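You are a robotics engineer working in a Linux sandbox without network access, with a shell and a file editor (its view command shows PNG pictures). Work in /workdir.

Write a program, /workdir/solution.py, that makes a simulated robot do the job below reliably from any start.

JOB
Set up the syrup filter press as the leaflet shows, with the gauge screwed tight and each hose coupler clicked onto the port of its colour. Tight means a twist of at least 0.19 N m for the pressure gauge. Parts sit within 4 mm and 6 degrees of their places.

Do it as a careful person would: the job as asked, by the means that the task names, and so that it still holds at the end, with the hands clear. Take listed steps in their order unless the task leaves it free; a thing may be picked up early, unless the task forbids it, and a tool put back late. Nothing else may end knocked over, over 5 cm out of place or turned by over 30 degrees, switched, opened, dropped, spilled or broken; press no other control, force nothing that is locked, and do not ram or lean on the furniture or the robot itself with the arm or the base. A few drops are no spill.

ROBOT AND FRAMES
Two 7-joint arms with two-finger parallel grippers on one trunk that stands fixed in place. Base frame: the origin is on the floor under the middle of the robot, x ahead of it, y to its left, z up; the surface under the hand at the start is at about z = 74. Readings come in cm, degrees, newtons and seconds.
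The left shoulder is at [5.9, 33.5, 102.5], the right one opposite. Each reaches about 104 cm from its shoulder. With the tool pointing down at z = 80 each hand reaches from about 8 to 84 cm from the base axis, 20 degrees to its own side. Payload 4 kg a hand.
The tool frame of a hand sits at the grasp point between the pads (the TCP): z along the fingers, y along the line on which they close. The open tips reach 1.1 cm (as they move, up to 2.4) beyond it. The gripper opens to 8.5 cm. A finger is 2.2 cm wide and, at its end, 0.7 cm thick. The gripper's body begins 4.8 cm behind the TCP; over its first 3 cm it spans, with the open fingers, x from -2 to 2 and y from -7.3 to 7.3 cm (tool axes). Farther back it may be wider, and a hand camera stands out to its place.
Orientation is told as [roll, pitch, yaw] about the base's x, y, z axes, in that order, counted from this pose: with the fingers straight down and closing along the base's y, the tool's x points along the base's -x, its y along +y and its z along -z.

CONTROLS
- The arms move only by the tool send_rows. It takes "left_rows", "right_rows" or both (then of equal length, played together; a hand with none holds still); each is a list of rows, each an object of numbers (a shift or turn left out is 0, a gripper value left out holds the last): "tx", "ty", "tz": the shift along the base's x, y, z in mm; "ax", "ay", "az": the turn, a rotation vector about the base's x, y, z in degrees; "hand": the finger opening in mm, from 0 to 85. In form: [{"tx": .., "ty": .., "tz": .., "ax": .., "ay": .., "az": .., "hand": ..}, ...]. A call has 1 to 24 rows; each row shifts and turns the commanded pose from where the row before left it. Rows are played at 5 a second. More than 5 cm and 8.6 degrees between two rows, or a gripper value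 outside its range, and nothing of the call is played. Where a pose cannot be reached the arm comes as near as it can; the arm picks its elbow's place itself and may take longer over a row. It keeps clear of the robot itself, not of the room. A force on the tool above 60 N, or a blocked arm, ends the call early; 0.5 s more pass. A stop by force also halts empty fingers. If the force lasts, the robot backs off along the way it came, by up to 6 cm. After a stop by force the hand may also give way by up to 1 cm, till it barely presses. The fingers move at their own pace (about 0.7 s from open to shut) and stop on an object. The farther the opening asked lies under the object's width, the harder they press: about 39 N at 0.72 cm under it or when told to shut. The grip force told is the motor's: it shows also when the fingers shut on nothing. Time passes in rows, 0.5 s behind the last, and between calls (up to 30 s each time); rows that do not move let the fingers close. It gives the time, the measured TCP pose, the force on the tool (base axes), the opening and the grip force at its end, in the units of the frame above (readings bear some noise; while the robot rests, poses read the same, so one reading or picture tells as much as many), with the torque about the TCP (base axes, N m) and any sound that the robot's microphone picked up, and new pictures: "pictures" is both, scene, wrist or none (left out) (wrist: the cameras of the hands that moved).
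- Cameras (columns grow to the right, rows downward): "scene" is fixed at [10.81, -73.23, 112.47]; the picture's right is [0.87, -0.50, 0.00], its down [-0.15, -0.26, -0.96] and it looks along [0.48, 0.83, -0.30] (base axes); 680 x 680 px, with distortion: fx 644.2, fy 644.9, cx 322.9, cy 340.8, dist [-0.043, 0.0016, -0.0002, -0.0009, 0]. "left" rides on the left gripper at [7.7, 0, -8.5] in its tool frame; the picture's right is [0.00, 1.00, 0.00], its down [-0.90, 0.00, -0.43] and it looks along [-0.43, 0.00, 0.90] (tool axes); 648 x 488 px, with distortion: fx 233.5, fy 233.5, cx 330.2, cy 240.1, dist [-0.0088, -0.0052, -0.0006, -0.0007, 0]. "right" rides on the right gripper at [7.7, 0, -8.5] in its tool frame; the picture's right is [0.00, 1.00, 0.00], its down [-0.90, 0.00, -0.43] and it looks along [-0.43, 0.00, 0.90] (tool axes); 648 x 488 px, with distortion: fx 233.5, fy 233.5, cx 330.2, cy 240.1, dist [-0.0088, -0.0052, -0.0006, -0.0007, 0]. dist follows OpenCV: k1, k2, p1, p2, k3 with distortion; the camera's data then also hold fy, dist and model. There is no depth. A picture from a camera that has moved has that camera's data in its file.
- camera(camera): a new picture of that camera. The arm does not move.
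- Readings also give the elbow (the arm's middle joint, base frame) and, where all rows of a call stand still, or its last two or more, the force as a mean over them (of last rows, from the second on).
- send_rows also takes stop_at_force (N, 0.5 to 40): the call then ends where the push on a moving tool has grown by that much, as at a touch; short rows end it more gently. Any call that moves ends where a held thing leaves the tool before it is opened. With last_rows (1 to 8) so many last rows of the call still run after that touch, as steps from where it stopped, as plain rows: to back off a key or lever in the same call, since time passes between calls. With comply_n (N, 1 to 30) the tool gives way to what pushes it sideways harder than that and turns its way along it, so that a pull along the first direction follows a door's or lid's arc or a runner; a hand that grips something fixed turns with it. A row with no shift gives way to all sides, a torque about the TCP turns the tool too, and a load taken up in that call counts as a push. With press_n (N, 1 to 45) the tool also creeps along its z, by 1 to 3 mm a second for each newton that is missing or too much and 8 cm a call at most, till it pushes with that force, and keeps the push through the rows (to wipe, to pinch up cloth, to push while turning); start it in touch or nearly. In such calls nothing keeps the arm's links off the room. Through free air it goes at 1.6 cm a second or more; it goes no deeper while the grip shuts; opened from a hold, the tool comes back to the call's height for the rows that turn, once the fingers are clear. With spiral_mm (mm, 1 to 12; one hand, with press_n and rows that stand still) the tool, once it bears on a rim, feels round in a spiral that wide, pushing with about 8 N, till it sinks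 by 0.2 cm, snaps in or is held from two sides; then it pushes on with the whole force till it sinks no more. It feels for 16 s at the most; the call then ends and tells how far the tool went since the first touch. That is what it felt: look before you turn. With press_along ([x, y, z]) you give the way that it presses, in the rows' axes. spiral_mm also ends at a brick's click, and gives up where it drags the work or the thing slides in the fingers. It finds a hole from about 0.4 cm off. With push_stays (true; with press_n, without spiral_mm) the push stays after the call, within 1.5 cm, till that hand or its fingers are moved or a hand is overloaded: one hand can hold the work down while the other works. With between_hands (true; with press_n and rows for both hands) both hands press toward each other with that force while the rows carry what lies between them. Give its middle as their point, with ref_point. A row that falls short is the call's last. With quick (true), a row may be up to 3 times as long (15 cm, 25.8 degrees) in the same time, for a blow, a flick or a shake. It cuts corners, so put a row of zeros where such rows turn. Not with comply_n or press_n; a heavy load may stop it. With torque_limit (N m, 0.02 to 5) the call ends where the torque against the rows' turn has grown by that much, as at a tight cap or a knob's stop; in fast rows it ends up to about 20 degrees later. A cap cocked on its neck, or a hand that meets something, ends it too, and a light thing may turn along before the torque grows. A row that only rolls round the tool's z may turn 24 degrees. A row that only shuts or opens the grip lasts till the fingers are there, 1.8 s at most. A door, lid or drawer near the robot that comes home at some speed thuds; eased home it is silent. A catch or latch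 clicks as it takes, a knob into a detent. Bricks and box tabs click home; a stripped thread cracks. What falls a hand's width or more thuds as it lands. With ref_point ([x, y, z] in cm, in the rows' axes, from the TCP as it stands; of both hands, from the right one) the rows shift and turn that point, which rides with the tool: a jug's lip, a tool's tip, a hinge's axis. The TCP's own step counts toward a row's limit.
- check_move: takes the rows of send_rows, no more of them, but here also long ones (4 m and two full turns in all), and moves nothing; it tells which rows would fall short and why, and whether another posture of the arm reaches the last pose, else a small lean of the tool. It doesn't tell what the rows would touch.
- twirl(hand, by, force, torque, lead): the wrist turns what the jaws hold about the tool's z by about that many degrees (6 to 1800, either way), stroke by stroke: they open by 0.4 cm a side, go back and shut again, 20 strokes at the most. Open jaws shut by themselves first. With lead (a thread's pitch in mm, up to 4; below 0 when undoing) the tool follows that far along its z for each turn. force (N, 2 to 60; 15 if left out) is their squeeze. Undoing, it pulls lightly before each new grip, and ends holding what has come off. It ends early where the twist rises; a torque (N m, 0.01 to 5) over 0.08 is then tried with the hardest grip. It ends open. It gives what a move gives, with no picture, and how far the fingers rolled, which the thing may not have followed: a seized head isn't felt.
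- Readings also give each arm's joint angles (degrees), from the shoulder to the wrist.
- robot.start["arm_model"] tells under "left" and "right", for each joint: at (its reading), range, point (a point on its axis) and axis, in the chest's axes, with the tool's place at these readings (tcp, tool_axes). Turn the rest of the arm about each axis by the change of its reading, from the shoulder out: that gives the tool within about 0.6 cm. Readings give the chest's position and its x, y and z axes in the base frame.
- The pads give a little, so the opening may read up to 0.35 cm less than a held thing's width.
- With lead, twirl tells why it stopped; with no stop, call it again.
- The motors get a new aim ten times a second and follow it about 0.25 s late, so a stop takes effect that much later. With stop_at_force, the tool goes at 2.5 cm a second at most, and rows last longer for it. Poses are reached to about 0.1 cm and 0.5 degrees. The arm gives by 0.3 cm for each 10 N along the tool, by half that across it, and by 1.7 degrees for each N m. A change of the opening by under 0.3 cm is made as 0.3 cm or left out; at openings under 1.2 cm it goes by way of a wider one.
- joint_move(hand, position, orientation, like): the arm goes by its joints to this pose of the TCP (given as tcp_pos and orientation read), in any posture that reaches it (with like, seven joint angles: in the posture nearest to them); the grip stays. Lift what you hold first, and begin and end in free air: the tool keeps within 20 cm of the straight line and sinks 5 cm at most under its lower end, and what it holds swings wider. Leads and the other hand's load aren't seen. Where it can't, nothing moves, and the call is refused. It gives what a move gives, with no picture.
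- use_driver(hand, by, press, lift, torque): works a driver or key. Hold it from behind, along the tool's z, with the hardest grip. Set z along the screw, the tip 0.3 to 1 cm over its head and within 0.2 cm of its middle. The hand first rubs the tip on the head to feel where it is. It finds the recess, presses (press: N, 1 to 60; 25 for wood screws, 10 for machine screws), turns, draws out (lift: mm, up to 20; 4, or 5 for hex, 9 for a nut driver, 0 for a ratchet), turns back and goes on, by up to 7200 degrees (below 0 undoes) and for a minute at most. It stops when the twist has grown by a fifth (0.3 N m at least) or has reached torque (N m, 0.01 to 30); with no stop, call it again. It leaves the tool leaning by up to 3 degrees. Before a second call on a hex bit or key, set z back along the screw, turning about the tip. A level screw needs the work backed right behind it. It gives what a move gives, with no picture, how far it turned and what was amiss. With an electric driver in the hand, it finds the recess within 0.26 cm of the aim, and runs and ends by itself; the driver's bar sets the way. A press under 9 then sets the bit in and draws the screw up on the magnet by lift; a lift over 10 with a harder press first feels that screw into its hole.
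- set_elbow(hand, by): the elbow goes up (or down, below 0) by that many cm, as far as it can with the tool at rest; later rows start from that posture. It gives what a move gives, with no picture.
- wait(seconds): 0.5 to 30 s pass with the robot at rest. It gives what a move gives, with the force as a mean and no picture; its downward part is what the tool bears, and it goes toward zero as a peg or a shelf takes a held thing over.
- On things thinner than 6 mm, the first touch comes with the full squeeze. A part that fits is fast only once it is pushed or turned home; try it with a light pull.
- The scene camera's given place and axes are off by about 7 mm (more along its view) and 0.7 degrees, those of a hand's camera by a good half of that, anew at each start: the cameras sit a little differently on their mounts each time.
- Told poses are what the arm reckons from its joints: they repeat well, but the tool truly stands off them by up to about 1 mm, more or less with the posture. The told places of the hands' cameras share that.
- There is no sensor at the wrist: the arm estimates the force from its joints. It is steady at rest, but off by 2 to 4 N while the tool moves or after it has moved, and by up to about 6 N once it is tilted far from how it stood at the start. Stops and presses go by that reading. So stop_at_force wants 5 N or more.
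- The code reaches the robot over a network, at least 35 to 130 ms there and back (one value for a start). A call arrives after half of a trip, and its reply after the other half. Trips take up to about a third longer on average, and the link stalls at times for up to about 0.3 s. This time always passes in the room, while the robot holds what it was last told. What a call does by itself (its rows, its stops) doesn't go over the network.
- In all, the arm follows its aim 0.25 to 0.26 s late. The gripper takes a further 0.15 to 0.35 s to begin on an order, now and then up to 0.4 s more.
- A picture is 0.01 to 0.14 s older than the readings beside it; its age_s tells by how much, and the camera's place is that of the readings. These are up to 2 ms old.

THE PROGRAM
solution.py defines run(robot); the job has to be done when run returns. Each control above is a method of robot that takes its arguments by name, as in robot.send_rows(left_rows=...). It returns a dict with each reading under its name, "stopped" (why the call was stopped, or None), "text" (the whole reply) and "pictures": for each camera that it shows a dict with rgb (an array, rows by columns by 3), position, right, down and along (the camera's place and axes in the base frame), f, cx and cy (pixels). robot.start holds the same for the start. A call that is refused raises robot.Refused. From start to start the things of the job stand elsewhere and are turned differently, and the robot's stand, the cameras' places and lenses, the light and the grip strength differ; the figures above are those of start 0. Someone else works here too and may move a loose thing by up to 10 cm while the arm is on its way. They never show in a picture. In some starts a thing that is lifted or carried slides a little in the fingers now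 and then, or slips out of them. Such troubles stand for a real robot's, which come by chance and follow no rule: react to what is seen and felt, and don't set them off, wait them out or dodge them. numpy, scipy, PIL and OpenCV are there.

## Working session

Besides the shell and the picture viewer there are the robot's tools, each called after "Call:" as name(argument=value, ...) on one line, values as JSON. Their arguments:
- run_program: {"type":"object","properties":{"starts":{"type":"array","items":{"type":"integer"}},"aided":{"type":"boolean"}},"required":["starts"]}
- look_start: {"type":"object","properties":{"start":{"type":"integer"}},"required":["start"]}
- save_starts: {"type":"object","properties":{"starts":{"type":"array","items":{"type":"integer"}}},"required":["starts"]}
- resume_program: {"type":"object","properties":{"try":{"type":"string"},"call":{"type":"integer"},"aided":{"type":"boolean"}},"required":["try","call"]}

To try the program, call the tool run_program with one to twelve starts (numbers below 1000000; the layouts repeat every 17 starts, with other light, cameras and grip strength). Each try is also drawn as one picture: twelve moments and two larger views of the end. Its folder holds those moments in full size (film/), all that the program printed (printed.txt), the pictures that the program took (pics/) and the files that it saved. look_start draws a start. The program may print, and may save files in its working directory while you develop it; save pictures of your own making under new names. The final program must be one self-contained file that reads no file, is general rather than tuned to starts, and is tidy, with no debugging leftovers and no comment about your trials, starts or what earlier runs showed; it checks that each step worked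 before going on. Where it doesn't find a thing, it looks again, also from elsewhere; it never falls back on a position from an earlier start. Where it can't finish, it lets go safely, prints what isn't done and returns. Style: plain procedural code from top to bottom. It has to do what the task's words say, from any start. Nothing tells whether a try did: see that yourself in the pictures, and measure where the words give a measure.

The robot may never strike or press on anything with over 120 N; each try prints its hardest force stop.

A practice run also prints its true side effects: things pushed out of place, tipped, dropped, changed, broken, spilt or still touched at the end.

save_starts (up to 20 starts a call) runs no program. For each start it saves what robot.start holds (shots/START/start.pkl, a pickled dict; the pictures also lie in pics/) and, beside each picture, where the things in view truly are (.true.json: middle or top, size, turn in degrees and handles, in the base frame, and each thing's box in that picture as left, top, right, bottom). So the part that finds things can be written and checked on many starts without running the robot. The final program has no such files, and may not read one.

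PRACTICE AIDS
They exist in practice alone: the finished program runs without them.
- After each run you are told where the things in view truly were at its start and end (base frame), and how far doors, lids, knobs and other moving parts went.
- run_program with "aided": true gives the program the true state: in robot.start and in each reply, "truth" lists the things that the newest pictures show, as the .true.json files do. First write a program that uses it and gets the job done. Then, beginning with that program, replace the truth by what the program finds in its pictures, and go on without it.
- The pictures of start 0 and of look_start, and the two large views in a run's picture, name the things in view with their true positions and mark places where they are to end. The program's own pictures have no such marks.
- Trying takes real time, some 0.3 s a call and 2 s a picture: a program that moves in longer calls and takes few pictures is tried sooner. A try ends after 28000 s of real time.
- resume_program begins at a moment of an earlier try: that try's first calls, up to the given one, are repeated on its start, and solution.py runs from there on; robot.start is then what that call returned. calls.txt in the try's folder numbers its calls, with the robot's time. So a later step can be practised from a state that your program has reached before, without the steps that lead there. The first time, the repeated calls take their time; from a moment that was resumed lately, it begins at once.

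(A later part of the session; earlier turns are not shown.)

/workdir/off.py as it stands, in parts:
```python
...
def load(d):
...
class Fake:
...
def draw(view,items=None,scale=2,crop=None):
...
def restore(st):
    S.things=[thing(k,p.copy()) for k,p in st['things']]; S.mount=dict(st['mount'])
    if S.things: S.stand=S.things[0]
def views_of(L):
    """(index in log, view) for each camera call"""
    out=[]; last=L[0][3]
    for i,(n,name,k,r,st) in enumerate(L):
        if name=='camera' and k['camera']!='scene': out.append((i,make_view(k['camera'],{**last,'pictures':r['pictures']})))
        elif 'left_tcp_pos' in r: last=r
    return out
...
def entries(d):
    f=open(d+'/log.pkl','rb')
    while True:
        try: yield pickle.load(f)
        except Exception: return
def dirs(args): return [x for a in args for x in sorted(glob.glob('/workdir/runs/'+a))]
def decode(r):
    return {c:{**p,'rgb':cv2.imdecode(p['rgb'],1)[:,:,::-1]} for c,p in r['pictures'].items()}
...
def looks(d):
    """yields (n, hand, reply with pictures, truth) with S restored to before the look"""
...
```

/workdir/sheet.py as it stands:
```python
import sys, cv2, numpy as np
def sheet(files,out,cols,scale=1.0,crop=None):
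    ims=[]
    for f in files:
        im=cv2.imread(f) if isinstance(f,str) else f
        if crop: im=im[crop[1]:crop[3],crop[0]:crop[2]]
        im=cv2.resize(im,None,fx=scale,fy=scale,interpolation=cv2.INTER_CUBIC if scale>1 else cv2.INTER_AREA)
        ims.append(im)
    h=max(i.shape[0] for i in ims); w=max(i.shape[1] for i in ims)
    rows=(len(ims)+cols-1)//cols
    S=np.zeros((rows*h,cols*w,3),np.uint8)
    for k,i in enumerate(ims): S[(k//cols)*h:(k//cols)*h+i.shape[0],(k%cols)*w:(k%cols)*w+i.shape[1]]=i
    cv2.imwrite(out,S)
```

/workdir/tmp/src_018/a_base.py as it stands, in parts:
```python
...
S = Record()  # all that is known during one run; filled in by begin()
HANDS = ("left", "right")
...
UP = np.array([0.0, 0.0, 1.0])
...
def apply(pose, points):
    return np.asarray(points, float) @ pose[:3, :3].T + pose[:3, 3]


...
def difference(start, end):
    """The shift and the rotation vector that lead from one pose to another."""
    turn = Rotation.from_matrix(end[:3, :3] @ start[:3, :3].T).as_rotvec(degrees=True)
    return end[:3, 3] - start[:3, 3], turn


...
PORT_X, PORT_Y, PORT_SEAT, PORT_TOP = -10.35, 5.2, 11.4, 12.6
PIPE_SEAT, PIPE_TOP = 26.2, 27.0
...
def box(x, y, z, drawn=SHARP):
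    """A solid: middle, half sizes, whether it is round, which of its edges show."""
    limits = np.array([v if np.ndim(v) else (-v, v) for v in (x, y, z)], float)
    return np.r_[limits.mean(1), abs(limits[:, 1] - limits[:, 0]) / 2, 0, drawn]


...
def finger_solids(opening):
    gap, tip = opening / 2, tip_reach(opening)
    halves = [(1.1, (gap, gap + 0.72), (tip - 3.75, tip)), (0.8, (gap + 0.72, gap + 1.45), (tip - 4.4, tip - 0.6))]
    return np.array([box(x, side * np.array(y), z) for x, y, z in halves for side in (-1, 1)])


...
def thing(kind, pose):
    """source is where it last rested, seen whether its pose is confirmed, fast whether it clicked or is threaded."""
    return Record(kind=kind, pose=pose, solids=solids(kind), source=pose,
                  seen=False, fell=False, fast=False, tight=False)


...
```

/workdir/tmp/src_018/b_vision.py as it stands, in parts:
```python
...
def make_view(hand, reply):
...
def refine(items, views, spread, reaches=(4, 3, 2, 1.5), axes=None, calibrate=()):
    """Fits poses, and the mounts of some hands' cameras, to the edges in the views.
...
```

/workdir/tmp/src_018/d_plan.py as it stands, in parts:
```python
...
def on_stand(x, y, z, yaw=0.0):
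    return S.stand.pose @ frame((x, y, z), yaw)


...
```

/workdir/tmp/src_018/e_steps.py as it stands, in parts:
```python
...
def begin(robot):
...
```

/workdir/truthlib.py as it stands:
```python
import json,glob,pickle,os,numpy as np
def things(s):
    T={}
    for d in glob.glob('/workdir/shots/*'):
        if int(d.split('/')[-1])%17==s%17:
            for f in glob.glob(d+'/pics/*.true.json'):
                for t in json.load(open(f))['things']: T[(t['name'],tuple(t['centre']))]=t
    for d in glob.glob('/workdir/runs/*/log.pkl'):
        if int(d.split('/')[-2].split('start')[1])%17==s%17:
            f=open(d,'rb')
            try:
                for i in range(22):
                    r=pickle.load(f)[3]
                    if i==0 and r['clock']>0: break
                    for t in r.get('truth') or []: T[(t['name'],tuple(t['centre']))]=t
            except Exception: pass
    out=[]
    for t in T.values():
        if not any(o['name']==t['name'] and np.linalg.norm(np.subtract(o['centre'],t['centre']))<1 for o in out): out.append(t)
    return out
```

```bash
cd /workdir && ./seg 018_start41 372 425 190; echo; ./seg 018_start42 335 392 190
```

```text
 #372 815.0 l [69.24, 16.76, 103.59] [0.1, 31.0, -174.4] F [2.9, -3.0, 2.3] w 4.16
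 #373 816.5 l [69.16, 16.74, 103.58] [0.1, 31.0, -175.4] F [0.0, 0.5, 0.8] w 5.19
twist 0.77
 #374 818.5 l [69.06, 16.5, 103.55] [0.0, 30.7, -140.3] F [1.0, 0.2, 1.0] w 5.19
 #375 820.2 l [69.08, 16.42, 103.52] [0.0, 30.8, -140.2] F [0.7, 0.4, 1.2] w 4.16
 #376 822.9 l [69.03, 16.52, 103.53] [0.3, 30.6, -148.5] F [4.2, -2.4, 1.8] w 4.16
 #377 824.5 l [68.97, 16.62, 103.54] [0.3, 30.6, -150.0] F [1.1, -0.1, 1.5] w 5.12
twist 0.82
 #378 826.2 l [66.74, 15.32, 107.88] [0.4, 30.6, -150.0] F [0.4, -0.2, 1.1] w 5.12
 #379 camera left
share stand 0.66
stand stand [ 69.55 6.47 87.5 0. -0. -89.97] edge 0.73 col 0.71 err [ 0.05 -0.03 -0. ] true yaw -90.0 tilt 0
placed gauge [-10.42 -0.03 26.25 0.21 -0.33 0. ] edge 0.28 col 1.0 err [ 0.01 0.1 -0.01] true yaw -45.0 tilt 0
 #381 829.2 l [64.18, 13.32, 103.06] [7.5, 12.5, -118.8] F [0.0, -1.2, -0.5] w 8.53
 #382 camera left
share stand 0.55
share frame holder 0.81
share waffle holder nan
found gauge [68.84 20.6 75.54 0. 0. -6. ] edge 0.26 col 1.0 err [ -0.66 3.8 -26.26] true yaw -45.0 tilt 0
 #384 835.2 l [65.49, 26.48, 83.64] [-0.1, 30.0, 120.0] F [-0.1, 0.3, 0.3] w 8.53
 #385 camera left
track gauge [77.58 -2.2 75.54 0. -0. -1.5 ] edge 0.0 col 0.71 err [ 8.08 -19. -26.26] true yaw -45.0 tilt 0
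 #387 838.9 l [71.8, 29.31, 103.03] [7.4, 13.1, -178.8] F [0.1, -0.5, 0.8] w 8.53
 #388 camera left
share stand 0.63
share frame holder 0.74
share waffle holder 0.73
found gauge [75.6 28.56 75.54 0. -0. -3. ] edge 0.15 col 1.0 err [ 6.1 11.76 -26.26] true yaw -45.0 tilt 0
 #390 843.3 l [71.92, 9.68, 103.0] [0.1, 14.8, 149.9] F [-0.3, 0.9, 1.1] w 8.53
 #391 camera left
share stand 0.63
share frame holder 0.74
share waffle holder 0.73
found gauge [68.79 20.66 75.53 -0. -0. 4.5 ] edge 0.16 col 0.85 err [ -0.71 3.86 -26.27] true yaw -45.0 tilt 0
guess gauge [ 69.51 16.79 101.9 0.02 -2.3 -95.55] edge 0.56 col 1.0 err [ 0.01 -0.01 0.1 ] true yaw -45.0 tilt 0
 #393 851.1 l [65.18, 17.79, 111.39] [-7.5, 13.0, 149.4] F [0.2, 0.0, 0.2] w 8.53
 #394 camera left
 #396 855.4 l [65.91, 19.42, 111.41] [26.2, -14.5, -123.5] F [0.4, -0.9, -0.7] w 8.53
 #397 camera left
located gauge [ 79.53 24.97 84.66 9.04 -104.59 142.15] edge 0.57 col 0.01 err [ 10.03 8.17 -17.14] true yaw -45.0 tilt 0
AGAIN gauge
PLAN gauge l4.2/70g:2.6
 #399 868.3 l [66.67, 21.88, 101.71] [-6.5, 26.6, 134.5] F [0.7, -1.0, 1.2] w 5.32
 #400 872.8 l [75.14, 24.89, 89.63] [-2.5, -34.9, 5.7] F [0.2, -0.5, 1.3] w 5.32
 #401 camera left
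track gauge [ 79.94 24.26 84.66 8.82 -104.61 142.04] edge 0.22 col 1.0 err [ 10.44 7.46 -17.14] true yaw -45.0 tilt 0
 #403 878.3 l [70.78, 25.04, 101.26] [-26.6, -14.4, 63.7] F [0.0, 0.3, 1.6] w 8.53
 #404 camera left
share stand 0.6
share frame holder 0.78
share waffle holder nan
 #406 882.5 l [72.01, 29.68, 103.01] [0.2, 14.9, 150.1] F [-0.3, -0.9, 0.6] w 8.53
 #407 camera left
share stand 0.65
share frame holder 0.74
share waffle holder nan
 #409 886.7 l [71.82, 9.63, 103.12] [0.2, 15.0, 150.0] F [-0.5, -2.1, 0.3] w 8.53
 #410 camera left
share stand 0.63
share frame holder 0.74
share waffle holder 0.7
guess gauge [ 86.17 25.71 89.71 -90.9 -12.79 -85.86] edge 0.46 col 0.96 err [ 16.67 8.91 -12.09] true yaw -45.0 tilt 0
 #412 893.5 l [80.16, 24.61, 97.85] [-26.6, 14.7, 146.3] F [-0.1, -0.7, 1.1] w 8.53
 #413 camera left
 #415 897.8 l [80.71, 26.68, 98.43] [29.9, 0.1, -119.9] F [0.2, 0.3, 0.9] w 8.53
 #416 camera left
located gauge [ 79.6 36.87 76.05 -7.13 89.71 156.27] edge 0.51 col 0.5 err [ 10.1 20.07 -25.75] true yaw -45.0 tilt 0
AGAIN gauge
 #418 904.8 l [71.96, 36.0, 103.16] [13.0, 7.1, -119.0] F [0.8, 0.0, 1.8] w 8.53
 #419 camera left
share stand 0.7
share frame holder 0.74
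share waffle holder nan
 #421 908.1 l [71.05, 26.44, 103.01] [-0.2, 15.1, 179.9] F [-0.1, -0.3, 1.3] w 8.53
 #422 camera left
share stand 0.68
share frame holder 0.74
share waffle holder nan
 #424 912.1 l [67.67, 53.31, 101.03] [30.1, 0.0, -120.2] F [0.2, -0.8, 1.3] w 8.53
 #425 camera left
share stand 0.64
share frame holder 0.77
share waffle holder nan
guess gauge [ 79.23 37.33 75.91 -8.73 78.03 159.03] edge 0.32 col 0.29 err [ 9.73 20.53 -25.89] true yaw -45.0 tilt 0

 #336 725.9 l [31.86, 56.93, 109.97] [0.1, -0.2, -89.8] F [0.0, -1.0, -0.6] w 8.51
 #338 729.7 r [31.21, -7.1, 103.92] [0.2, 0.2, 180.0] F [1.5, -0.3, 2.1] w 8.51
 #339 camera right
share stand 0.7
share frame holder 0.77
share waffle holder 0.62
found gauge [ 9.86 32.08 75.54 0. 0. -6. ] edge 0.19 col 1.0 err [-34.04 29.48 -26.26] true yaw 146.0 tilt 0
guess gauge [ 44.36 8.76 89.44 88.17 0.84 175.86] edge 0.44 col 1.0 err [ 0.46 6.16 -12.36] true yaw 146.0 tilt 0
 mounts [ 0.17 -0.08 -0.01 0.03 -0.1 0.21] [-0.1 0.08 0.48 0.24 0.05 -0.13]
 #341 738.8 r [32.12, -31.1, 110.02] [-0.1, -0.1, 149.9] F [0.2, 0.4, 0.6] w 8.51
 #343 743.1 l [37.47, 34.55, 104.94] [-0.3, 0.3, -161.6] F [0.0, -0.8, 0.5] w 8.51
 #344 746.3 l [43.43, 10.23, 99.32] [-0.1, 0.1, 119.8] F [-0.8, 0.2, 0.7] w 8.51
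 #345 camera left
 #347 750.0 l [43.95, 9.77, 102.72] [7.1, -1.8, -165.0] F [0.4, 1.0, 1.7] w 8.55
 #348 754.1 l [44.31, 9.1, 99.62] [-0.2, -14.9, -89.8] F [-0.7, -1.2, 0.9] w 8.51
 #349 camera left
located gauge [ 59.51 12.78 84.79 6.53 -55.99 98.96] edge 0.45 col 0.41 err [ 15.61 10.18 -17.01] true yaw 146.0 tilt 0
 #351 760.1 l [31.69, 12.2, 104.1] [-0.1, 0.2, -120.2] F [0.3, -1.2, 0.0] w 8.51
 #352 camera left
share stand 0.66
share frame holder 0.74
share waffle holder 0.7
found gauge [10.3 31.27 75.54 -0. 0. -6. ] edge 0.2 col 1.0 err [-33.6 28.67 -26.26] true yaw 146.0 tilt 0
 #354 764.9 l [16.11, 25.89, 82.42] [-40.7, 20.6, -97.6] F [0.8, -1.6, 0.1] w 8.51
 #355 camera left
track gauge [ 67.71 -34.56 75.54 -0. 0. -7.5 ] edge 0.0 col 0.71 err [ 23.81 -37.16 -26.26] true yaw 146.0 tilt 0
guess gauge [ 43.51 26.58 78.48 -75.16 -6.62 -11.82] edge 0.64 col 0.03 err [ -0.39 23.98 -23.32] true yaw 146.0 tilt 0
 mounts [ 0.17 -0.08 -0.01 0.03 -0.1 0.21] [-0.1 0.08 0.48 0.24 0.05 -0.13]
 #357 774.0 l [43.17, 27.52, 88.91] [-0.1, -15.2, -59.9] F [-0.4, -0.5, 1.0] w 8.51
 #358 camera left
 #360 778.5 l [42.89, 28.02, 95.95] [0.2, 0.0, -149.8] F [0.1, -0.6, 0.6] w 8.51
 #361 782.7 l [42.68, 28.54, 88.53] [0.2, 0.1, 119.8] F [-0.5, -0.2, 1.3] w 8.51
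 #362 camera left
located gauge [ 51.5 21.44 78.85 -12.87 116.42 84.79] edge 0.67 col 0.71 err [ 7.6 18.84 -22.95] true yaw 146.0 tilt 0
AGAIN gauge
 #364 796.2 l [49.72, 21.94, 104.03] [-0.2, -0.1, 119.7] F [-1.0, -0.5, 0.4] w 8.51
 #365 camera left
share stand 0.64
share frame holder 0.76
share waffle holder nan
 #366 check ['left hand would fall short: row 8 (row 8: joint 1 at its end (1 is at the shoulder); short by 1.6 cm and 4.0 degrees; another posture of the arm reaches the last pose)']
 #367 check ['left hand would fall short: row 8 (row 8: joint 1 at its end (1 is at the shoulder); short by 1.6 cm and 4.0 degrees; another posture of the arm reaches the last pose)']
 #368 check ['left hand would fall short: row 12 (row 12: joint 1 at its end (1 is at the shoulder); short by 0.2 cm and 5.0 degrees; another posture of the arm reaches the last pose)']
 #369 check ['left hand would fall short: row 12 (row 12: joint 1 at its end (1 is at the shoulder); short by 0.1 cm and 5.0 degrees; another posture of the arm reaches the last pose)']
 #371 799.5 l [47.44, 10.64, 103.36] [-7.7, -12.7, 60.8] F [0.2, -0.7, -0.1] w 8.51
 #372 camera left
share stand 0.59
share frame holder 0.74
share waffle holder nan
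 #374 804.5 l [51.17, 32.82, 104.09] [0.3, 0.1, -179.9] F [-0.2, -1.1, -0.1] w 8.51
 #375 camera left
share stand 0.62
share frame holder 0.72
share waffle holder nan
guess gauge [ 59.56 12.75 84.78 7.81 -57.04 -120.51] edge 0.4 col 0.41 err [ 15.66 10.15 -17.02] true yaw 146.0 tilt 0
 #377 812.1 l [55.96, 14.89, 94.37] [12.8, 7.5, -179.2] F [-1.1, -1.2, 0.6] w 8.51
 #378 camera left
 #379 check ['left hand would fall short: row 10, 11, 12 (row 10: joint 1 at its end (1 is at the shoulder); short by 0.5 cm and 7.0 degrees; another posture of the arm reaches the last pose
 #380 check ['left hand would fall short: row 11, 12, 13, 14 (row 11: joint 1 at its end (1 is at the shoulder); short by 0.3 cm and 3.0 degrees; another posture of the arm reaches the last 
 #381 check ['left hand would fall short: row 13, 14, 15 (row 13: joint 1 at its end (1 is at the shoulder); short by 0.7 cm and 7.0 degrees; another posture of the arm reaches the last pose
 #382 check ['left hand would fall short: row 16, 17, 18 (row 16: joint 1 at its end (1 is at the shoulder); short by 0.6 cm and 6.0 degrees; another posture of the arm reaches the last pose
 #383 check ['left hand would fall short: row 7, 8, 9 (row 7: joint 1 at its end (1 is at the shoulder); short by 0.4 cm and 3.0 degrees; another posture of the arm reaches the last pose)']
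 #384 check ['left hand would fall short: row 9, 10, 11 (row 9: joint 1 at its end (1 is at the shoulder); short by 0.5 cm and 4.0 degrees; another posture of the arm reaches the last pose)'
 #385 check ['left hand would fall short: row 11, 12, 13, 14 (row 11: joint 1 at its end (1 is at the shoulder); short by 0.4 cm and 3.0 degrees; another posture of the arm reaches the last 
 #386 check ['left hand would fall short: row 10, 11, 12 (row 10: joint 1 at its end (1 is at the shoulder); short by 0.5 cm and 3.0 degrees; another posture of the arm reaches the last pose
 #388 815.4 l [56.29, 11.73, 94.5] [-14.6, 0.3, 150.1] F [0.4, -1.7, 1.0] w 8.51
 #389 camera left
located gauge [ 58.95 -2.61 84.75 -1.2 -73.62 -155.36] edge 0.68 col 0.48 err [ 15.05 -5.21 -17.05] true yaw 146.0 tilt 0
AGAIN gauge
 #391 834.7 r [32.0, -63.19, 109.98] [0.2, 0.0, 90.1] F [1.4, 1.0, 0.0] w 8.51
 #392 check ['left hand would fall short: row 2, 3, 4, 5, 6, 7, 8, 9 (row 2: joint 1 at its end (1 is at the shoulder); short by 2.0 cm and 2.0 degrees; another posture of the arm reaches th
```

```bash
cd /workdir && ./py - <<'E'
from off import *
ims=[]
for d,which in (('018_start33',(293,296,302)),('018_start41',(379,)),('018_start42',None)):
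    L=load(d); begin(Fake(L[0][3])); V=dict(views_of(L))
    if which is None:
        which=[i for i in V if 315<i<335][:2]; print(which)
    for i in which:
        restore(L[min(i+1,len(L)-1)][4]); v=V[i]
        g=[t for t in S.things if t.kind=='gauge']
        if not g: 
            g=[thing('gauge',on_stand(PORT_X,0,PIPE_SEAT))]; S.things+=g
        for over in (0,1): ims.append(draw(v,g if over else [],scale=3,crop=(apply(g[0].pose,(0,0,2)),190)))
sheet(ims,'tmp/s.png',4)
E
```

```text
[318, 321]
```

View /workdir/tmp/s.png

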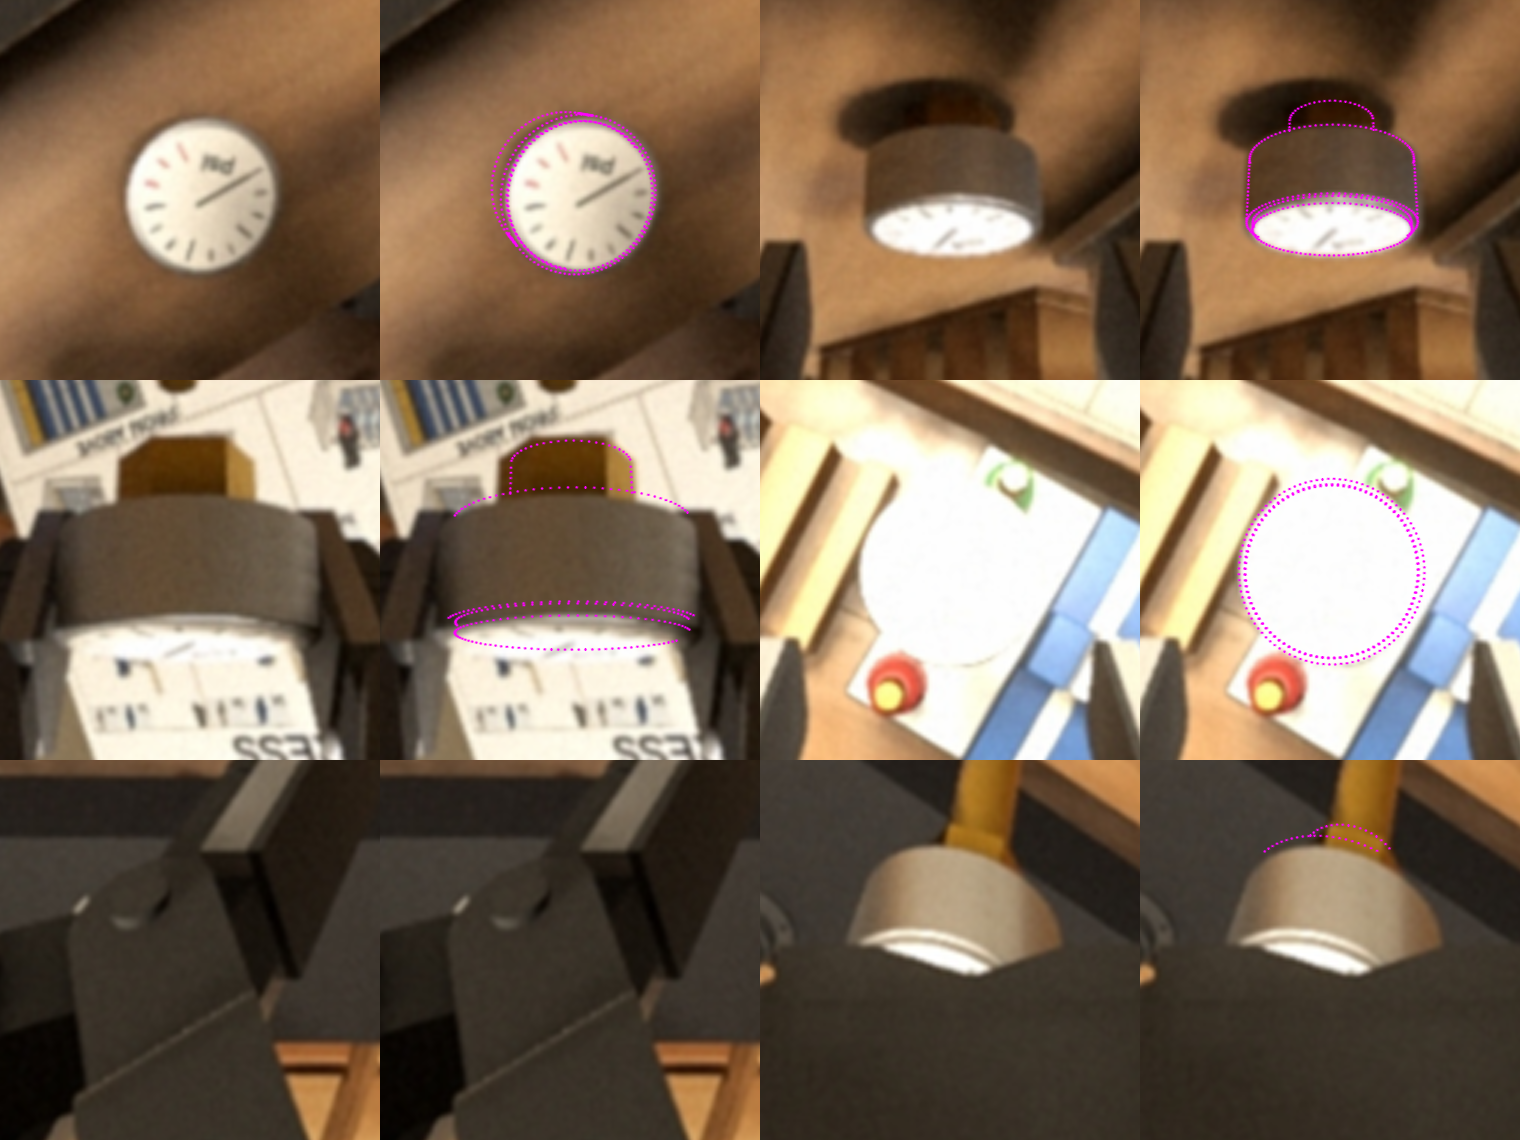

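```bash
cd /workdir && ./seg 018_start33 0 22 200; for s in 31 32 33 34 35 36 37 38 39 40 41 42; do echo == $s; ./pr 018_start$s "^second|^   mounts" | head -5 | cut -c1-150| tail -4; done; ./pr 018_start33 "^track|^stand" 140 | head -40
```

```text
 #1 1.0 l [39.11, 47.22, 113.18] [-0.1, 0.0, -0.1] F [-0.4, 0.6, 0.4] w 8.53
 #2 11.8 joint l [43.97, 56.38, 113.02] [0.0, 26.3, -179.8] F [-0.3, 1.1, 0.4] w 8.53
 #3 13.2 r [35.45, 3.55, 113.05] [0.1, -0.1, 0.0] F [-1.1, -1.0, -0.8] w 8.53
 #4 23.5 joint r [44.01, 8.36, 113.05] [-0.1, 26.2, 179.9] F [-1.0, -0.2, -1.0] w 8.53
 #5 camera left
 #6 camera right
first stand [ 48.92 45.56 87.5 -0. -0. -87.4 ] edge 0.65 col 1.0 err [-0.08 -0.14 -0. ] true yaw -87.0 tilt 0
first frame rack [ 54.82 80.71 76.5 -0. 0. -106.05] edge 0.64 col 1.0 err [ 8.82 67.41 -0. ] true yaw -112.0 tilt 0
first waffle rack [ 45.92 13.27 76.5 0. 0. -111.74] edge 0.63 col 1.0 err [-0.08 -0.03 0. ] true yaw -112.0 tilt 0
 mounts [-0.06 0.24 -0.31 -0.05 -0.18 -0.29] [ 0.5 0.01 1.41 -0.44 -0.1 -0.19]
 #8 38.3 l [32.07, 89.56, 109.91] [-7.7, 12.5, -150.9] F [0.6, -0.1, -1.7] w 8.53
 #10 42.4 r [45.98, 13.08, 99.19] [-0.1, -15.1, 90.2] F [-1.5, 0.6, -0.9] w 8.53
 #11 camera right
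 #13 45.6 r [31.96, 1.56, 109.93] [0.0, -0.2, 120.0] F [0.2, 0.6, -2.0] w 8.53
 #15 49.3 l [52.59, 78.57, 98.67] [15.1, -0.2, -90.2] F [-0.6, 0.2, 0.7] w 8.53
 #16 camera left
second stand [ 48.96 45.56 87.5 -0. 0. -87.52] edge 0.64 col 1.0 err [-0.04 -0.14 -0. ] true yaw -87.0 tilt 0
second frame rack [ 54.89 80.76 76.5 -0. 0. -106.09] edge 0.62 col 1.0 err [-0.01 -0.24 -0. ] true yaw -106.0 tilt 0
second waffle rack [ 45.92 13.3 76.5 0. 0. -111.77] edge 0.63 col 1.0 err [-0.08 0. 0. ] true yaw -112.0 tilt 0
second leaflet [61.65 46.28 84.54 0.91 29.79 -1.75] edge 0.92 col 1.0
second plinth [60.81 45.59 76.29 -0. -0. -1.47] edge 0.68 col 1.0
 mounts [-0.27 0.53 -0.33 0.34 0.04 -0.23] [ 0.53 0.06 1.35 -0.31 -0.09 -0.17]
glimpse red coupler [39.67 28.32 75.15 2.67 89.96 -1.7 ] edge 0.27 col 1.0 err [-0.03 -0.28 0.05] true yaw 9.0 tilt 90
 mounts [-0.27 0.53 -0.33 0.34 0.04 -0.23] [ 0.53 0.06 1.35 -0.31 -0.09 -0.17]
glimpse green coupler [ 57.64 26.68 75.15 82.78 -35.32 -113.1 ] edge 0.36 col 1.0 err [-0.06 -0.12 0.05] true yaw -113.0 tilt 90
 mounts [-0.27 0.53 -0.33 0.34 0.04 -0.23] [ 0.53 0.06 1.35 -0.31 -0.09 -0.17]
glimpse gauge [35.4 40.17 75.54 0. 0. 6. ] edge 0.75 col 1.0 err [-0. -0.03 0.04] true yaw 42.0 tilt 0
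 mounts [-0.27 0.53 -0.33 0.34 0.04 -0.23] [ 0.53 0.06 1.35 -0.31 -0.09 -0.17]
PLAN frame l3.0/30:0.6
 #18 58.2 l [51.19, 67.99, 91.38] [-0.2, 30.0, -106.3] F [0.6, -0.4, 0.5] w 4.2
 #19 camera left
track frame [ 52.07 71.18 80.6 -0. 0. -106.03] edge 0.82 col 1.0 err [-0.13 -0.22 -0. ] true yaw -106.0 tilt 0
 #20 61.2 l {'saf': 10} [51.81, 70.37, 87.04] [-0.2, 30.0, -106.2] F [-0.1, -0.7, 1.3] w 4.2
 #21 63.0 l [51.8, 70.36, 87.06] [-0.2, 30.0, -106.3] F [0.0, -0.5, 1.5] w 3.0
 #22 65.0 l [51.83, 70.39, 93.11] [-0.2, 30.0, -106.3] F [0.8, -0.4, -1.0] w 3.0
== 31
second stand [ 51.05   7.26  87.5    0.    -0.   -92.68] edge 0.72 col 1.0 err [ 0.05 -0.04 -0.  ] true yaw -93.0 tilt 0
second frame rack [ 45.53  37.31  76.5    0.     0.   -61.23] edge 0.63 col 1.0 err [ 0.03  0.01 -0.  ] true yaw -61.0 tilt 0
second waffle rack [ 48.67 -26.55  76.5   -0.     0.   -92.61] edge 0.68 col 1.0 err [-0.03  0.05 -0.  ] true yaw -93.0 tilt 0
second leaflet [64.85  3.25 84.54 -0.35 29.8   0.67] edge 0.39 col 1.0
== 32
second stand [47.21 -3.86 87.5  -0.    0.   85.34] edge 0.69 col 1.0 err [-0.09  0.04 -0.  ] true yaw 85.0 tilt 0
second frame rack [ 49.54  30.59  76.5    0.     0.   -96.12] edge 0.62 col 1.0 err [-0.16 -0.01 -0.  ] true yaw -96.0 tilt 0
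second waffle rack [ 49.19 -32.93  76.5    0.     0.   -71.42] edge 0.64 col 1.0 err [-0.01  0.07  0.  ] true yaw -72.0 tilt 0
second leaflet [59.24 -4.73 84.54 -0.06 29.8   0.12] edge 0.86 col 1.0
== 33
second stand [ 48.96  45.56  87.5   -0.     0.   -87.52] edge 0.64 col 1.0 err [-0.04 -0.14 -0.  ] true yaw -87.0 tilt 0
second frame rack [  54.89   80.76   76.5    -0.      0.   -106.09] edge 0.62 col 1.0 err [-0.01 -0.24 -0.  ] true yaw -106.0 tilt 0
second waffle rack [  45.92   13.3    76.5     0.      0.   -111.77] edge 0.63 col 1.0 err [-0.08  0.    0.  ] true yaw -112.0 tilt 0
second leaflet [61.65 46.28 84.54  0.91 29.79 -1.75] edge 0.92 col 1.0
== 34
second stand [ 54.97   3.9   87.5    0.    -0.   -84.79] edge 0.69 col 1.0 err [ 0.07 -0.1  -0.  ] true yaw -85.0 tilt 0
second frame rack [ 50.61  35.4   76.5    0.    -0.   -61.98] edge 0.66 col 1.0 err [ 0.01 -0.   -0.  ] true yaw -62.0 tilt 0
second waffle rack [ 57.57 -24.03  76.5   -0.     0.   -81.68] edge 0.65 col 1.0 err [  6.97 -59.43   0.  ] true yaw -62.0 tilt 0
second leaflet [66.2   5.43 84.54 -1.55 29.76  2.97] edge 0.9 col 1.0
== 35
second stand [ 48.09   4.11  87.5   -0.     0.   -79.59] edge 0.71 col 1.0 err [-0.01 -0.09  0.  ] true yaw -80.0 tilt 0
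second frame rack [  55.37   37.88   76.5    -0.      0.   -115.37] edge 0.66 col 1.0 err [-0.03  0.08  0.  ] true yaw -115.0 tilt 0
second waffle rack [ 54.8  -25.88  76.5   -0.    -0.   -86.18] edge 0.64 col 1.0 err [-0.   -0.08  0.  ] true yaw -86.0 tilt 0
second leaflet [64.69  3.23 84.54 -1.1  29.78  2.11] edge 0.55 col 1.0
== 36
second stand [ 51.32   1.67  87.5    0.    -0.   -89.31] edge 0.71 col 1.0 err [ 0.02 -0.13 -0.  ] true yaw -90.0 tilt 0
second frame rack [  47.68   34.79   76.5    -0.      0.   -102.85] edge 0.66 col 1.0 err [-0.12 -0.11 -0.  ] true yaw -103.0 tilt 0
second waffle rack [  47.1   -27.91   76.5    -0.      0.   -118.53] edge 0.63 col 1.0 err [ 0.1  -0.11  0.  ] true yaw -119.0 tilt 0
second leaflet [63.61 -3.28 84.54  3.43 29.6  -6.6 ] edge 0.89 col 1.0
== 37
second stand [ 48.2    2.89  87.5    0.    -0.   -94.18] edge 0.72 col 1.0 err [ 0.   -0.11 -0.  ] true yaw -94.0 tilt 0
second frame rack [  61.58   33.72   76.5     0.      0.   -119.68] edge 0.68 col 1.0 err [-0.02  0.02 -0.  ] true yaw -120.0 tilt 0
second waffle rack [  50.94  -32.35   76.5     0.     -0.   -120.41] edge 0.63 col 1.0 err [ 0.04 -0.05  0.  ] true yaw -120.0 tilt 0
second leaflet [65.57  0.11 84.54  3.51 29.59 -6.76] edge 0.9 col 1.0
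== 38
second stand [ 67.5    4.94  87.5   -0.    -0.   112.3 ] edge 0.67 col 1.0 err [-0.1   0.04 -0.  ] true yaw 112.0 tilt 0
second frame rack [ 75.98  37.86  76.5    0.    -0.   -94.65] edge 0.64 col 1.0 err [-0.02 -0.04 -0.  ] true yaw -95.0 tilt 0
second waffle rack [ 71.96 -28.21  76.5   -0.    -0.   -95.19] edge 0.62 col 1.0 err [ -4.04 -66.11  -0.  ] true yaw -95.0 tilt 0
second leaflet [84.11  1.66 84.54  1.45 29.76 -2.8 ] edge 0.92 col 1.0
== 39
second stand [ 44.51  -6.64  87.5    0.     0.   -93.08] edge 0.71 col 1.0 err [ 0.01 -0.04 -0.  ] true yaw -93.0 tilt 0
second frame rack [  51.04   24.91   76.5     0.     -0.   -113.81] edge 0.66 col 1.0 err [0.04 0.11 0.  ] true yaw -114.0 tilt 0
second waffle rack [  46.    -41.52   76.5    -0.     -0.   -118.79] edge 0.63 col 1.0 err [ 0.1  -0.02  0.  ] true yaw -119.0 tilt 0
second leaflet [56.65 -8.25 84.54  1.33 29.77 -2.56] edge 0.84 col 1.0
== 40
second stand [ 46.79   4.46  87.5    0.    -0.   -87.65] edge 0.69 col 1.0 err [-0.01 -0.04 -0.  ] true yaw -88.0 tilt 0
second frame rack [  48.2    36.09   76.5     0.      0.   -120.46] edge 0.64 col 1.0 err [-0.   -0.01 -0.  ] true yaw -120.0 tilt 0
second waffle rack [ 53.64 -31.47  76.5   -0.    -0.   -69.1 ] edge 0.63 col 1.0 err [0.04 0.03 0.  ] true yaw -69.0 tilt 0
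second leaflet [60.69  2.43 84.54  1.58 29.76 -3.03] edge 0.87 col 1.0
== 41
second stand [ 69.56   6.47  87.5    0.    -0.   -89.75] edge 0.7 col 0.94 err [ 0.06 -0.03  0.  ] true yaw -90.0 tilt 0
second frame rack [ 66.84  35.52  76.5    0.    -0.   -85.76] edge 0.68 col 0.61 err [0.04 0.02 0.  ] true yaw -86.0 tilt 0
second waffle rack [ 64.37 -28.21  76.5   -0.    -0.   -93.5 ] edge 0.6 col 0.99 err [ -2.43 -63.71   0.  ] true yaw -86.0 tilt 0
second leaflet [82.4   4.31 84.54 -2.28 29.71  4.4 ] edge 0.54 col 1.0
== 42
second stand [43.99 12.93 87.5  -0.    0.   89.58] edge 0.7 col 1.0 err [-0.01  0.03  0.  ] true yaw 90.0 tilt 0
second frame rack [ 46.8   41.99  76.5    0.     0.   -91.27] edge 0.64 col 1.0 err [-0.1  -0.01 -0.  ] true yaw -91.0 tilt 0
second waffle rack [ 48.26 -22.64  76.5    0.     0.   -68.95] edge 0.64 col 1.0 err [-0.04 -0.04  0.  ] true yaw -69.0 tilt 0
second leaflet [57.8  11.39 84.54 -0.2  29.8   0.38] edge 0.86 col 1.0
track frame [  52.07   71.18   80.6    -0.      0.   -106.03] edge 0.82 col 1.0 err [-0.13 -0.22 -0.  ] true yaw -106.0 tilt 0
stand stand [ 48.9   45.47  87.5   -0.    -0.   -87.26] edge 0.69 col 1.0 err [-0.1  -0.23 -0.  ] true yaw -87.0 tilt 0
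stand stand [ 48.88  45.33  87.5   -0.     0.   -87.42] edge 0.73 col 1.0 err [-0.12 -0.37 -0.  ] true yaw -87.0 tilt 0
track waffle [  48.73   20.37   81.3     0.      0.   -111.91] edge 0.82 col 0.83 err [-0.07  0.07  0.  ] true yaw -112.0 tilt 0
stand stand [ 48.91  45.67  87.5   -0.     0.   -87.5 ] edge 0.73 col 0.71 err [-0.09 -0.03 -0.  ] true yaw -87.0 tilt 0
stand stand [ 48.9   45.71  87.5   -0.     0.   -87.45] edge 0.65 col 0.71 err [-0.1   0.01 -0.  ] true yaw -87.0 tilt 0
track frame [  53.47   75.92   80.6    -0.      0.   -106.13] edge 0.63 col 0.83 err [-0.13 -0.28 -0.  ] true yaw -106.0 tilt 0
stand stand [ 48.93  45.68  87.5   -0.     0.   -87.5 ] edge 0.73 col 0.71 err [-0.07 -0.02 -0.  ] true yaw -87.0 tilt 0
stand stand [ 48.92  45.68  87.5   -0.     0.   -87.4 ] edge 0.69 col 0.71 err [-0.08 -0.02 -0.  ] true yaw -87.0 tilt 0
track waffle [  46.9    15.79   81.3     0.      0.   -111.86] edge 0.75 col 0.85 err [0.   0.19 0.  ] true yaw -112.0 tilt 0
stand stand [ 48.91  45.66  87.5   -0.     0.   -87.5 ] edge 0.75 col 0.71 err [-0.09 -0.04 -0.  ] true yaw -87.0 tilt 0
stand stand [ 48.89  45.73  87.5   -0.     0.   -87.43] edge 0.69 col 0.85 err [-0.11  0.03 -0.  ] true yaw -87.0 tilt 0
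track frame [  54.86   80.7    80.6    -0.      0.   -106.  ] edge 0.61 col 0.83 err [-0.04 -0.3  -0.  ] true yaw -106.0 tilt 0
stand stand [ 48.86  45.35  87.5   -0.     0.   -87.48] edge 0.74 col 1.0 err [-0.14 -0.35 -0.  ] true yaw -87.0 tilt 0
stand stand [ 48.85  45.34  87.5   -0.     0.   -87.53] edge 0.67 col 1.0 err [-0.15 -0.36 -0.  ] true yaw -87.0 tilt 0
track waffle [  45.05   11.12   81.3     0.      0.   -111.82] edge 0.77 col 0.83 err [-0.05  0.12  0.  ] true yaw -112.0 tilt 0
stand stand [ 48.91  45.6   87.5   -0.     0.   -87.62] edge 0.66 col 0.71 err [-0.09 -0.1  -0.  ] true yaw -87.0 tilt 0
stand stand [ 48.89  45.71  87.5   -0.     0.   -87.44] edge 0.72 col 0.85 err [-0.11  0.01 -0.  ] true yaw -87.0 tilt 0
track frame [  56.19   85.44   80.6    -0.      0.   -106.23] edge 0.82 col 1.0 err [-0.11 -0.36 -0.  ] true yaw -106.0 tilt 0
stand stand [ 48.86  45.38  87.5   -0.     0.   -87.44] edge 0.72 col 1.0 err [-0.14 -0.32 -0.  ] true yaw -87.0 tilt 0
stand stand [ 48.84  45.37  87.5   -0.     0.   -87.5 ] edge 0.73 col 1.0 err [-0.16 -0.33 -0.  ] true yaw -87.0 tilt 0
track end plate [  57.59   90.36   81.3    -0.      0.   -106.05] edge 0.6 col 1.0 err [-0.11 -0.24 -0.  ] true yaw -106.0 tilt 0
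stand stand [ 48.84  45.61  87.5   -0.     0.   -87.3 ] edge 0.75 col 0.71 err [-0.16 -0.09 -0.  ] true yaw -87.0 tilt 0
stand stand [ 48.87  45.73  87.5   -0.     0.   -87.35] edge 0.6 col 0.71 err [-0.13  0.03 -0.  ] true yaw -87.0 tilt 0
track wedge [  42.98    6.16   82.      0.      0.   -111.7 ] edge 0.74 col 1.0 err [-0.22 -0.14  0.  ] true yaw -112.0 tilt 0
stand stand [ 48.9   45.47  87.5   -0.     0.   -87.6 ] edge 0.38 col 0.71 err [-0.1  -0.23 -0.  ] true yaw -87.0 tilt 0
stand stand [ 48.89  45.46  87.5   -0.     0.   -87.61] edge 0.27 col 0.71 err [-0.11 -0.24 -0.  ] true yaw -87.0 tilt 0
track red coupler [ 39.6   28.38  75.15 -13.54  88.98   8.65] edge 0.42 col 1.0 err [-0.1  -0.22  0.05] true yaw 9.0 tilt 90
track red coupler [ 39.88  28.64  75.15 -14.18  88.88   9.06] edge 0.59 col 1.0 err [0.18 0.04 0.05] true yaw 9.0 tilt 90
track red coupler [46.38 28.17 75.15  0.94 90.   -0.6 ] edge 0.38 col 1.0 err [-0.12  0.17  0.05] true yaw -89.0 tilt 90
track red coupler [ 46.41  28.1   75.15  18.25  88.13 -11.7 ] edge 0.27 col 1.0 err [-0.09  0.1   0.05] true yaw -89.0 tilt 90
stand stand [ 48.88  45.49  87.5   -0.     0.   -87.79] edge 0.4 col 0.71 err [-0.12 -0.21 -0.  ] true yaw -87.0 tilt 0
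track red coupler [ 34.75  26.43  75.15  31.89  84.16 -20.75] edge 0.43 col 1.0 err [-0.35  0.03  0.05] true yaw -112.0 tilt 90
track red coupler [ 34.96  26.34  75.15  35.14  82.86 -22.98] edge 0.47 col 0.97 err [-0.14 -0.06  0.05] true yaw -112.0 tilt 90
stand stand [ 48.87  45.53  87.5   -0.     0.   -87.67] edge 0.62 col 1.0 err [-0.13 -0.17 -0.  ] true yaw -87.0 tilt 0
stand stand [ 48.93  45.55  87.5   -0.     0.   -87.49] edge 0.69 col 0.85 err [-0.07 -0.15 -0.  ] true yaw -87.0 tilt 0
track green coupler [  57.46   26.88   75.15   82.74  -35.41 -113.17] edge 0.38 col 1.0 err [-0.24  0.08  0.05] true yaw -113.0 tilt 90
track green coupler [  57.74   26.8    75.15   82.76  -35.37 -113.14] edge 0.49 col 1.0 err [ 0.04 -0.    0.05] true yaw -113.0 tilt 90
stand stand [ 49.    45.68  87.5   -0.     0.   -87.33] edge 0.46 col 0.71 err [ 0.   -0.02 -0.  ] true yaw -87.0 tilt 0
track green coupler [ 34.59  26.27  75.15  89.97   2.23 -88.58] edge 0.52 col 1.0 err [-0.31 -0.03  0.05] true yaw 1.0 tilt 90
```

```bash
cd /workdir && cat > t_cal.py <<'E'
from off import *
"""best mounts from all the stand views of a run, with the stand at its true place"""
out={}
for d in dirs(sys.argv[1:]):
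    views=[]; first=None; tr=None
    for n,h,mk,truth in looks(d):
        if first is None: first=dict(S.mount)
        if n>190: break
        v=mk(); v.things=list(S.things); views.append(v)
        tr=next((t for t in truth or [] if 'stand' in t['name']),tr)
    st=S.stand
    # the world of each view: fold into its gripper record
    import types
    _gather=gather
    def g(things):
        gr=things[-1]
        return _gather([t for t in gr.extra if t.kind!='stand']+[st,gr]) if hasattr(gr,'extra') else _gather(things)
    import off; off.gather=g
    for v in views: v.gripper.extra=v.things
    refine([st],views,(0.3,0.3,0,0,0,1),(4,3,2,1.5,1.5),calibrate=HANDS)
    off.gather=_gather
    res=[]
    for h in HANDS:
        v=next(v for v in views if v.hand==h); cam=inv(v.gripper.pose)@v.told
        p=np.array([0,0,1.5]); e=apply(cam@first[h]@inv(cam@S.mount[h]),p)-p
        res+= [h[0],np.r_[difference(np.eye(4),S.mount[h])],'tcp err',cam[:3,:3].T@e]
    print(d[-11:],(apply(st.pose,13.5*UP)-tr['centre'])[:2],*res,flush=True); out[d]=dict(S.mount)
pickle.dump(out,open('tmp/mounts.pkl','wb'))
E
./py t_cal.py '018_*'
```

```text
018_start31 [ 0.04 -0.05] l [ 0.13  0.41 -0.58 -0.35 -0.01  0.32] tcp err [ 0.02 -0.08 -0.03] r [ 0.35 -0.02 -0.07 -0.46  0.1   0.25] tcp err [ 0.03 -0.14 -0.  ]
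018_start32 [-0.04  0.08] l [-0.    0.25  0.19  0.14  0.46 -0.03] tcp err [-0.02  0.05  0.18] r [ 0.28  0.08  0.44 -0.01  0.13  0.2 ] tcp err [0.02 0.   0.09]Traceback (most recent call last):
  File "/workdir/t_cal.py", line 24, in <module>
    v=next(v for v in views if v.hand==h); cam=inv(v.gripper.pose)@v.told
StopIteration
```

```bash
cd /workdir && ls -la runs/018_start33 runs/018_start41 runs/018_start42 | head -40; ./py - <<'E'
from off import *
print([ (e[0],e[1],e[2].get('camera')) for e in entries('runs/018_start33') if e[1]=='camera'][:20])
print([(n,h) for n,h,mk,t in looks('runs/018_start33')][:10])
E
```

```text
runs/018_start33:
total 26380
drwxr-xr-x  4 agent agent     4096 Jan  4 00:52 .
drwxr-xr-x 61 agent agent     4096 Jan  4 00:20 ..
-rw-r--r--  1 agent agent    17980 Jan  1  1970 calls.txt
drwxr-xr-x  2 agent agent     4096 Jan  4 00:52 film
-rw-r--r--  1 agent agent  1213486 Jan  1  1970 film.png
-rw-r--r--  1 agent agent 25507653 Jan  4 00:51 log.pkl
drwxr-xr-x  2 agent agent    12288 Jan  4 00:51 pics
-rw-r--r--  1 agent agent   131454 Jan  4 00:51 printed.txt
-rw-r--r--  1 agent agent    96960 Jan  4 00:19 solution.py

runs/018_start41:
total 24460
drwxr-xr-x  4 agent agent     4096 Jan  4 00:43 .
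drwxr-xr-x 61 agent agent     4096 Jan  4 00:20 ..
-rw-r--r--  1 agent agent    12983 Jan  1  1970 calls.txt
drwxr-xr-x  2 agent agent     4096 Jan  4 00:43 film
-rw-r--r--  1 agent agent  1329851 Jan  1  1970 film.png
-rw-r--r--  1 agent agent 23485091 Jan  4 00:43 log.pkl
drwxr-xr-x  2 agent agent    12288 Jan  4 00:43 pics
-rw-r--r--  1 agent agent    80319 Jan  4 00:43 printed.txt
-rw-r--r--  1 agent agent    96960 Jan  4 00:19 solution.py

runs/018_start42:
total 23560
drwxr-xr-x  4 agent agent     4096 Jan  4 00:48 .
drwxr-xr-x 61 agent agent     4096 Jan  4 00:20 ..
-rw-r--r--  1 agent agent    16036 Jan  1  1970 calls.txt
drwxr-xr-x  2 agent agent     4096 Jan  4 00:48 film
-rw-r--r--  1 agent agent  1284348 Jan  1  1970 film.png
-rw-r--r--  1 agent agent 22590360 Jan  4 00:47 log.pkl
drwxr-xr-x  2 agent agent    12288 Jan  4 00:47 pics
-rw-r--r--  1 agent agent    95274 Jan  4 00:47 printed.txt
-rw-r--r--  1 agent agent    96960 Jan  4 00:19 solution.py
[(5, 'camera', 'left'), (6, 'camera', 'right'), (11, 'camera', 'right'), (16, 'camera', 'left'), (19, 'camera', 'left'), (26, 'camera', 'left'), (32, 'camera', 'left'), (38, 'camera', 'left'), (44, 'camera', 'left'), (50, 'camera', 'left'), (54, 'camera', 'left'), (61, 'camera', 'left'), (67, 'camera', 'left'), (70, 'camera', 'left'), (76, 'camera', 'left'), (82, 'camera', 'left'), (86, 'camera', 'left'), (93, 'camera', 'left'), (99, 'camera', 'left'), (103, 'camera', 'left')]
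[(19, 'left'), (26, 'left'), (32, 'left'), (38, 'left'), (44, 'left'), (50, 'left'), (54, 'left'), (61, 'left'), (67, 'left'), (70, 'left')]
```

```bash
cd /workdir && sed -i 's/^    for h in HANDS:$/    for h in sorted({v.hand for v in views}):/' t_cal.py && ./py t_cal.py '018_*' 2>&1 | sed 's/  */ /g'
```

```text
018_start31 [ 0.04 -0.05] l [ 0.13 0.41 -0.58 -0.35 -0.01 0.32] tcp err [ 0.02 -0.08 -0.03] r [ 0.35 -0.02 -0.07 -0.46 0.1 0.25] tcp err [ 0.03 -0.14 -0. ]
018_start32 [-0.04 0.08] l [-0. 0.25 0.19 0.14 0.46 -0.03] tcp err [-0.02 0.05 0.18] r [ 0.28 0.08 0.44 -0.01 0.13 0.2 ] tcp err [0.02 0. 0.09]
018_start33 [-0.11 -0.16] l [-0.2 0.33 -0.45 0.17 -0.08 -0.17] tcp err [-0.05 0.16 0.12]
018_start34 [ 0.06 -0.1 ] l [-0.37 0.33 -0.07 0.39 0.45 -0.33] tcp err [ 0.04 -0.04 -0.05] r [-0.54 -0.1 -0.38 0.09 0.3 0.24] tcp err [-0. -0. -0.05]
018_start35 [ 0.08 -0.15] l [-0.14 0.19 0.2 0.63 -0.01 0.1 ] tcp err [ 0.07 0. -0.05] r [-0.21 0.04 0.64 0.82 0.11 0.01] tcp err [ 0.02 -0.06 -0.18]
018_start36 [ 0.14 -0.16] l [-0.15 0.04 -0.14 0.08 -0.11 -0.04] tcp err [0.11 0.02 0.08] r [ 0.07 -0.37 -0.19 0.74 -0.37 0.08] tcp err [ 0.06 -0.07 0.04]
018_start37 [-0.02 -0.12] l [-0.19 0.04 0.61 0.32 0.5 0.1 ] tcp err [-0.01 -0.04 0.04] r [-0.36 -0.15 0.26 0.03 -0.77 -0.41] tcp err [ 0.01 -0.07 0.02]
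018_start38 [-0.08 0.05] l [ 0.23 -0.25 -0.63 0.02 0.16 0.38] tcp err [-0.04 -0. -0.04] r [-0.07 -0.29 -0.6 0.02 -0.21 0.16] tcp err [ 0.1 -0.02 0.02]
018_start39 [ 0.02 -0.08] l [ 0.1 0.14 0.08 0.17 -0.35 0.37] tcp err [ 0.07 -0.03 -0.03] r [ 0.42 0.02 -0.13 -0.04 -0.13 0.01] tcp err [ 0.08 -0.01 -0.02]
018_start40 [-0.01 -0.04] l [-0.15 -0.16 -0.25 -0.28 0.2 -0.14] tcp err [ 0.03 -0.04 -0.02] r [ 0.27 0.18 0.42 0.34 0.51 -0.06] tcp err [ 0.05 -0.07 0.09]
018_start41 [ 0.04 -0.03] l [ 0.25 -0.14 0.1 -0.82 -0.08 -0.48] tcp err [-0.01 0.01 0.01] r [-0.31 -0.08 0.01 -0.42 -0.05 0.4 ] tcp err [0.04 0.05 0.03]
018_start42 [-0.01 0.03] l [ 0.14 -0.02 -0.04 0.12 -0.04 0.31] tcp err [ 0.02 -0.04 0.02] r [-0.27 0.17 0.44 0.46 0.11 -0.03] tcp err [ 0.16 -0.05 0.03]
```

```bash
cd /workdir && ./py - <<'E'
from off import *
import off
M=pickle.load(open('tmp/mounts.pkl','rb'))
_s=solids
def sol(kind): return finger_solids(8.5)[:2] if kind=='pads' else _s(kind)
off.solids=sol
ims=[]
for d in dirs(['018_start3[1346]']):
    for n,name,k,r,st in entries(d):
        if n==0: begin(Fake(r))
        if 'left_tcp_pos' in r: S.reply=r
        if n==5:
            S.mount=M[d]; v=make_view('left',{**S.reply,'pictures':decode(r)}); print(S.reply['left_grip_width'])
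            p=thing('pads',v.gripper.pose); v.gripper=Record(pose=np.eye(4),solids=np.array([box(1,1,1)]))
            for side in (-1,1): ims.append(draw(v,[p],scale=4,crop=(apply(p.pose,(0,4.6*side,-0.5)),190)))
            break
sheet(ims,'tmp/s.png',4)
E
```

```text
8.53
8.53
8.51
8.51
```

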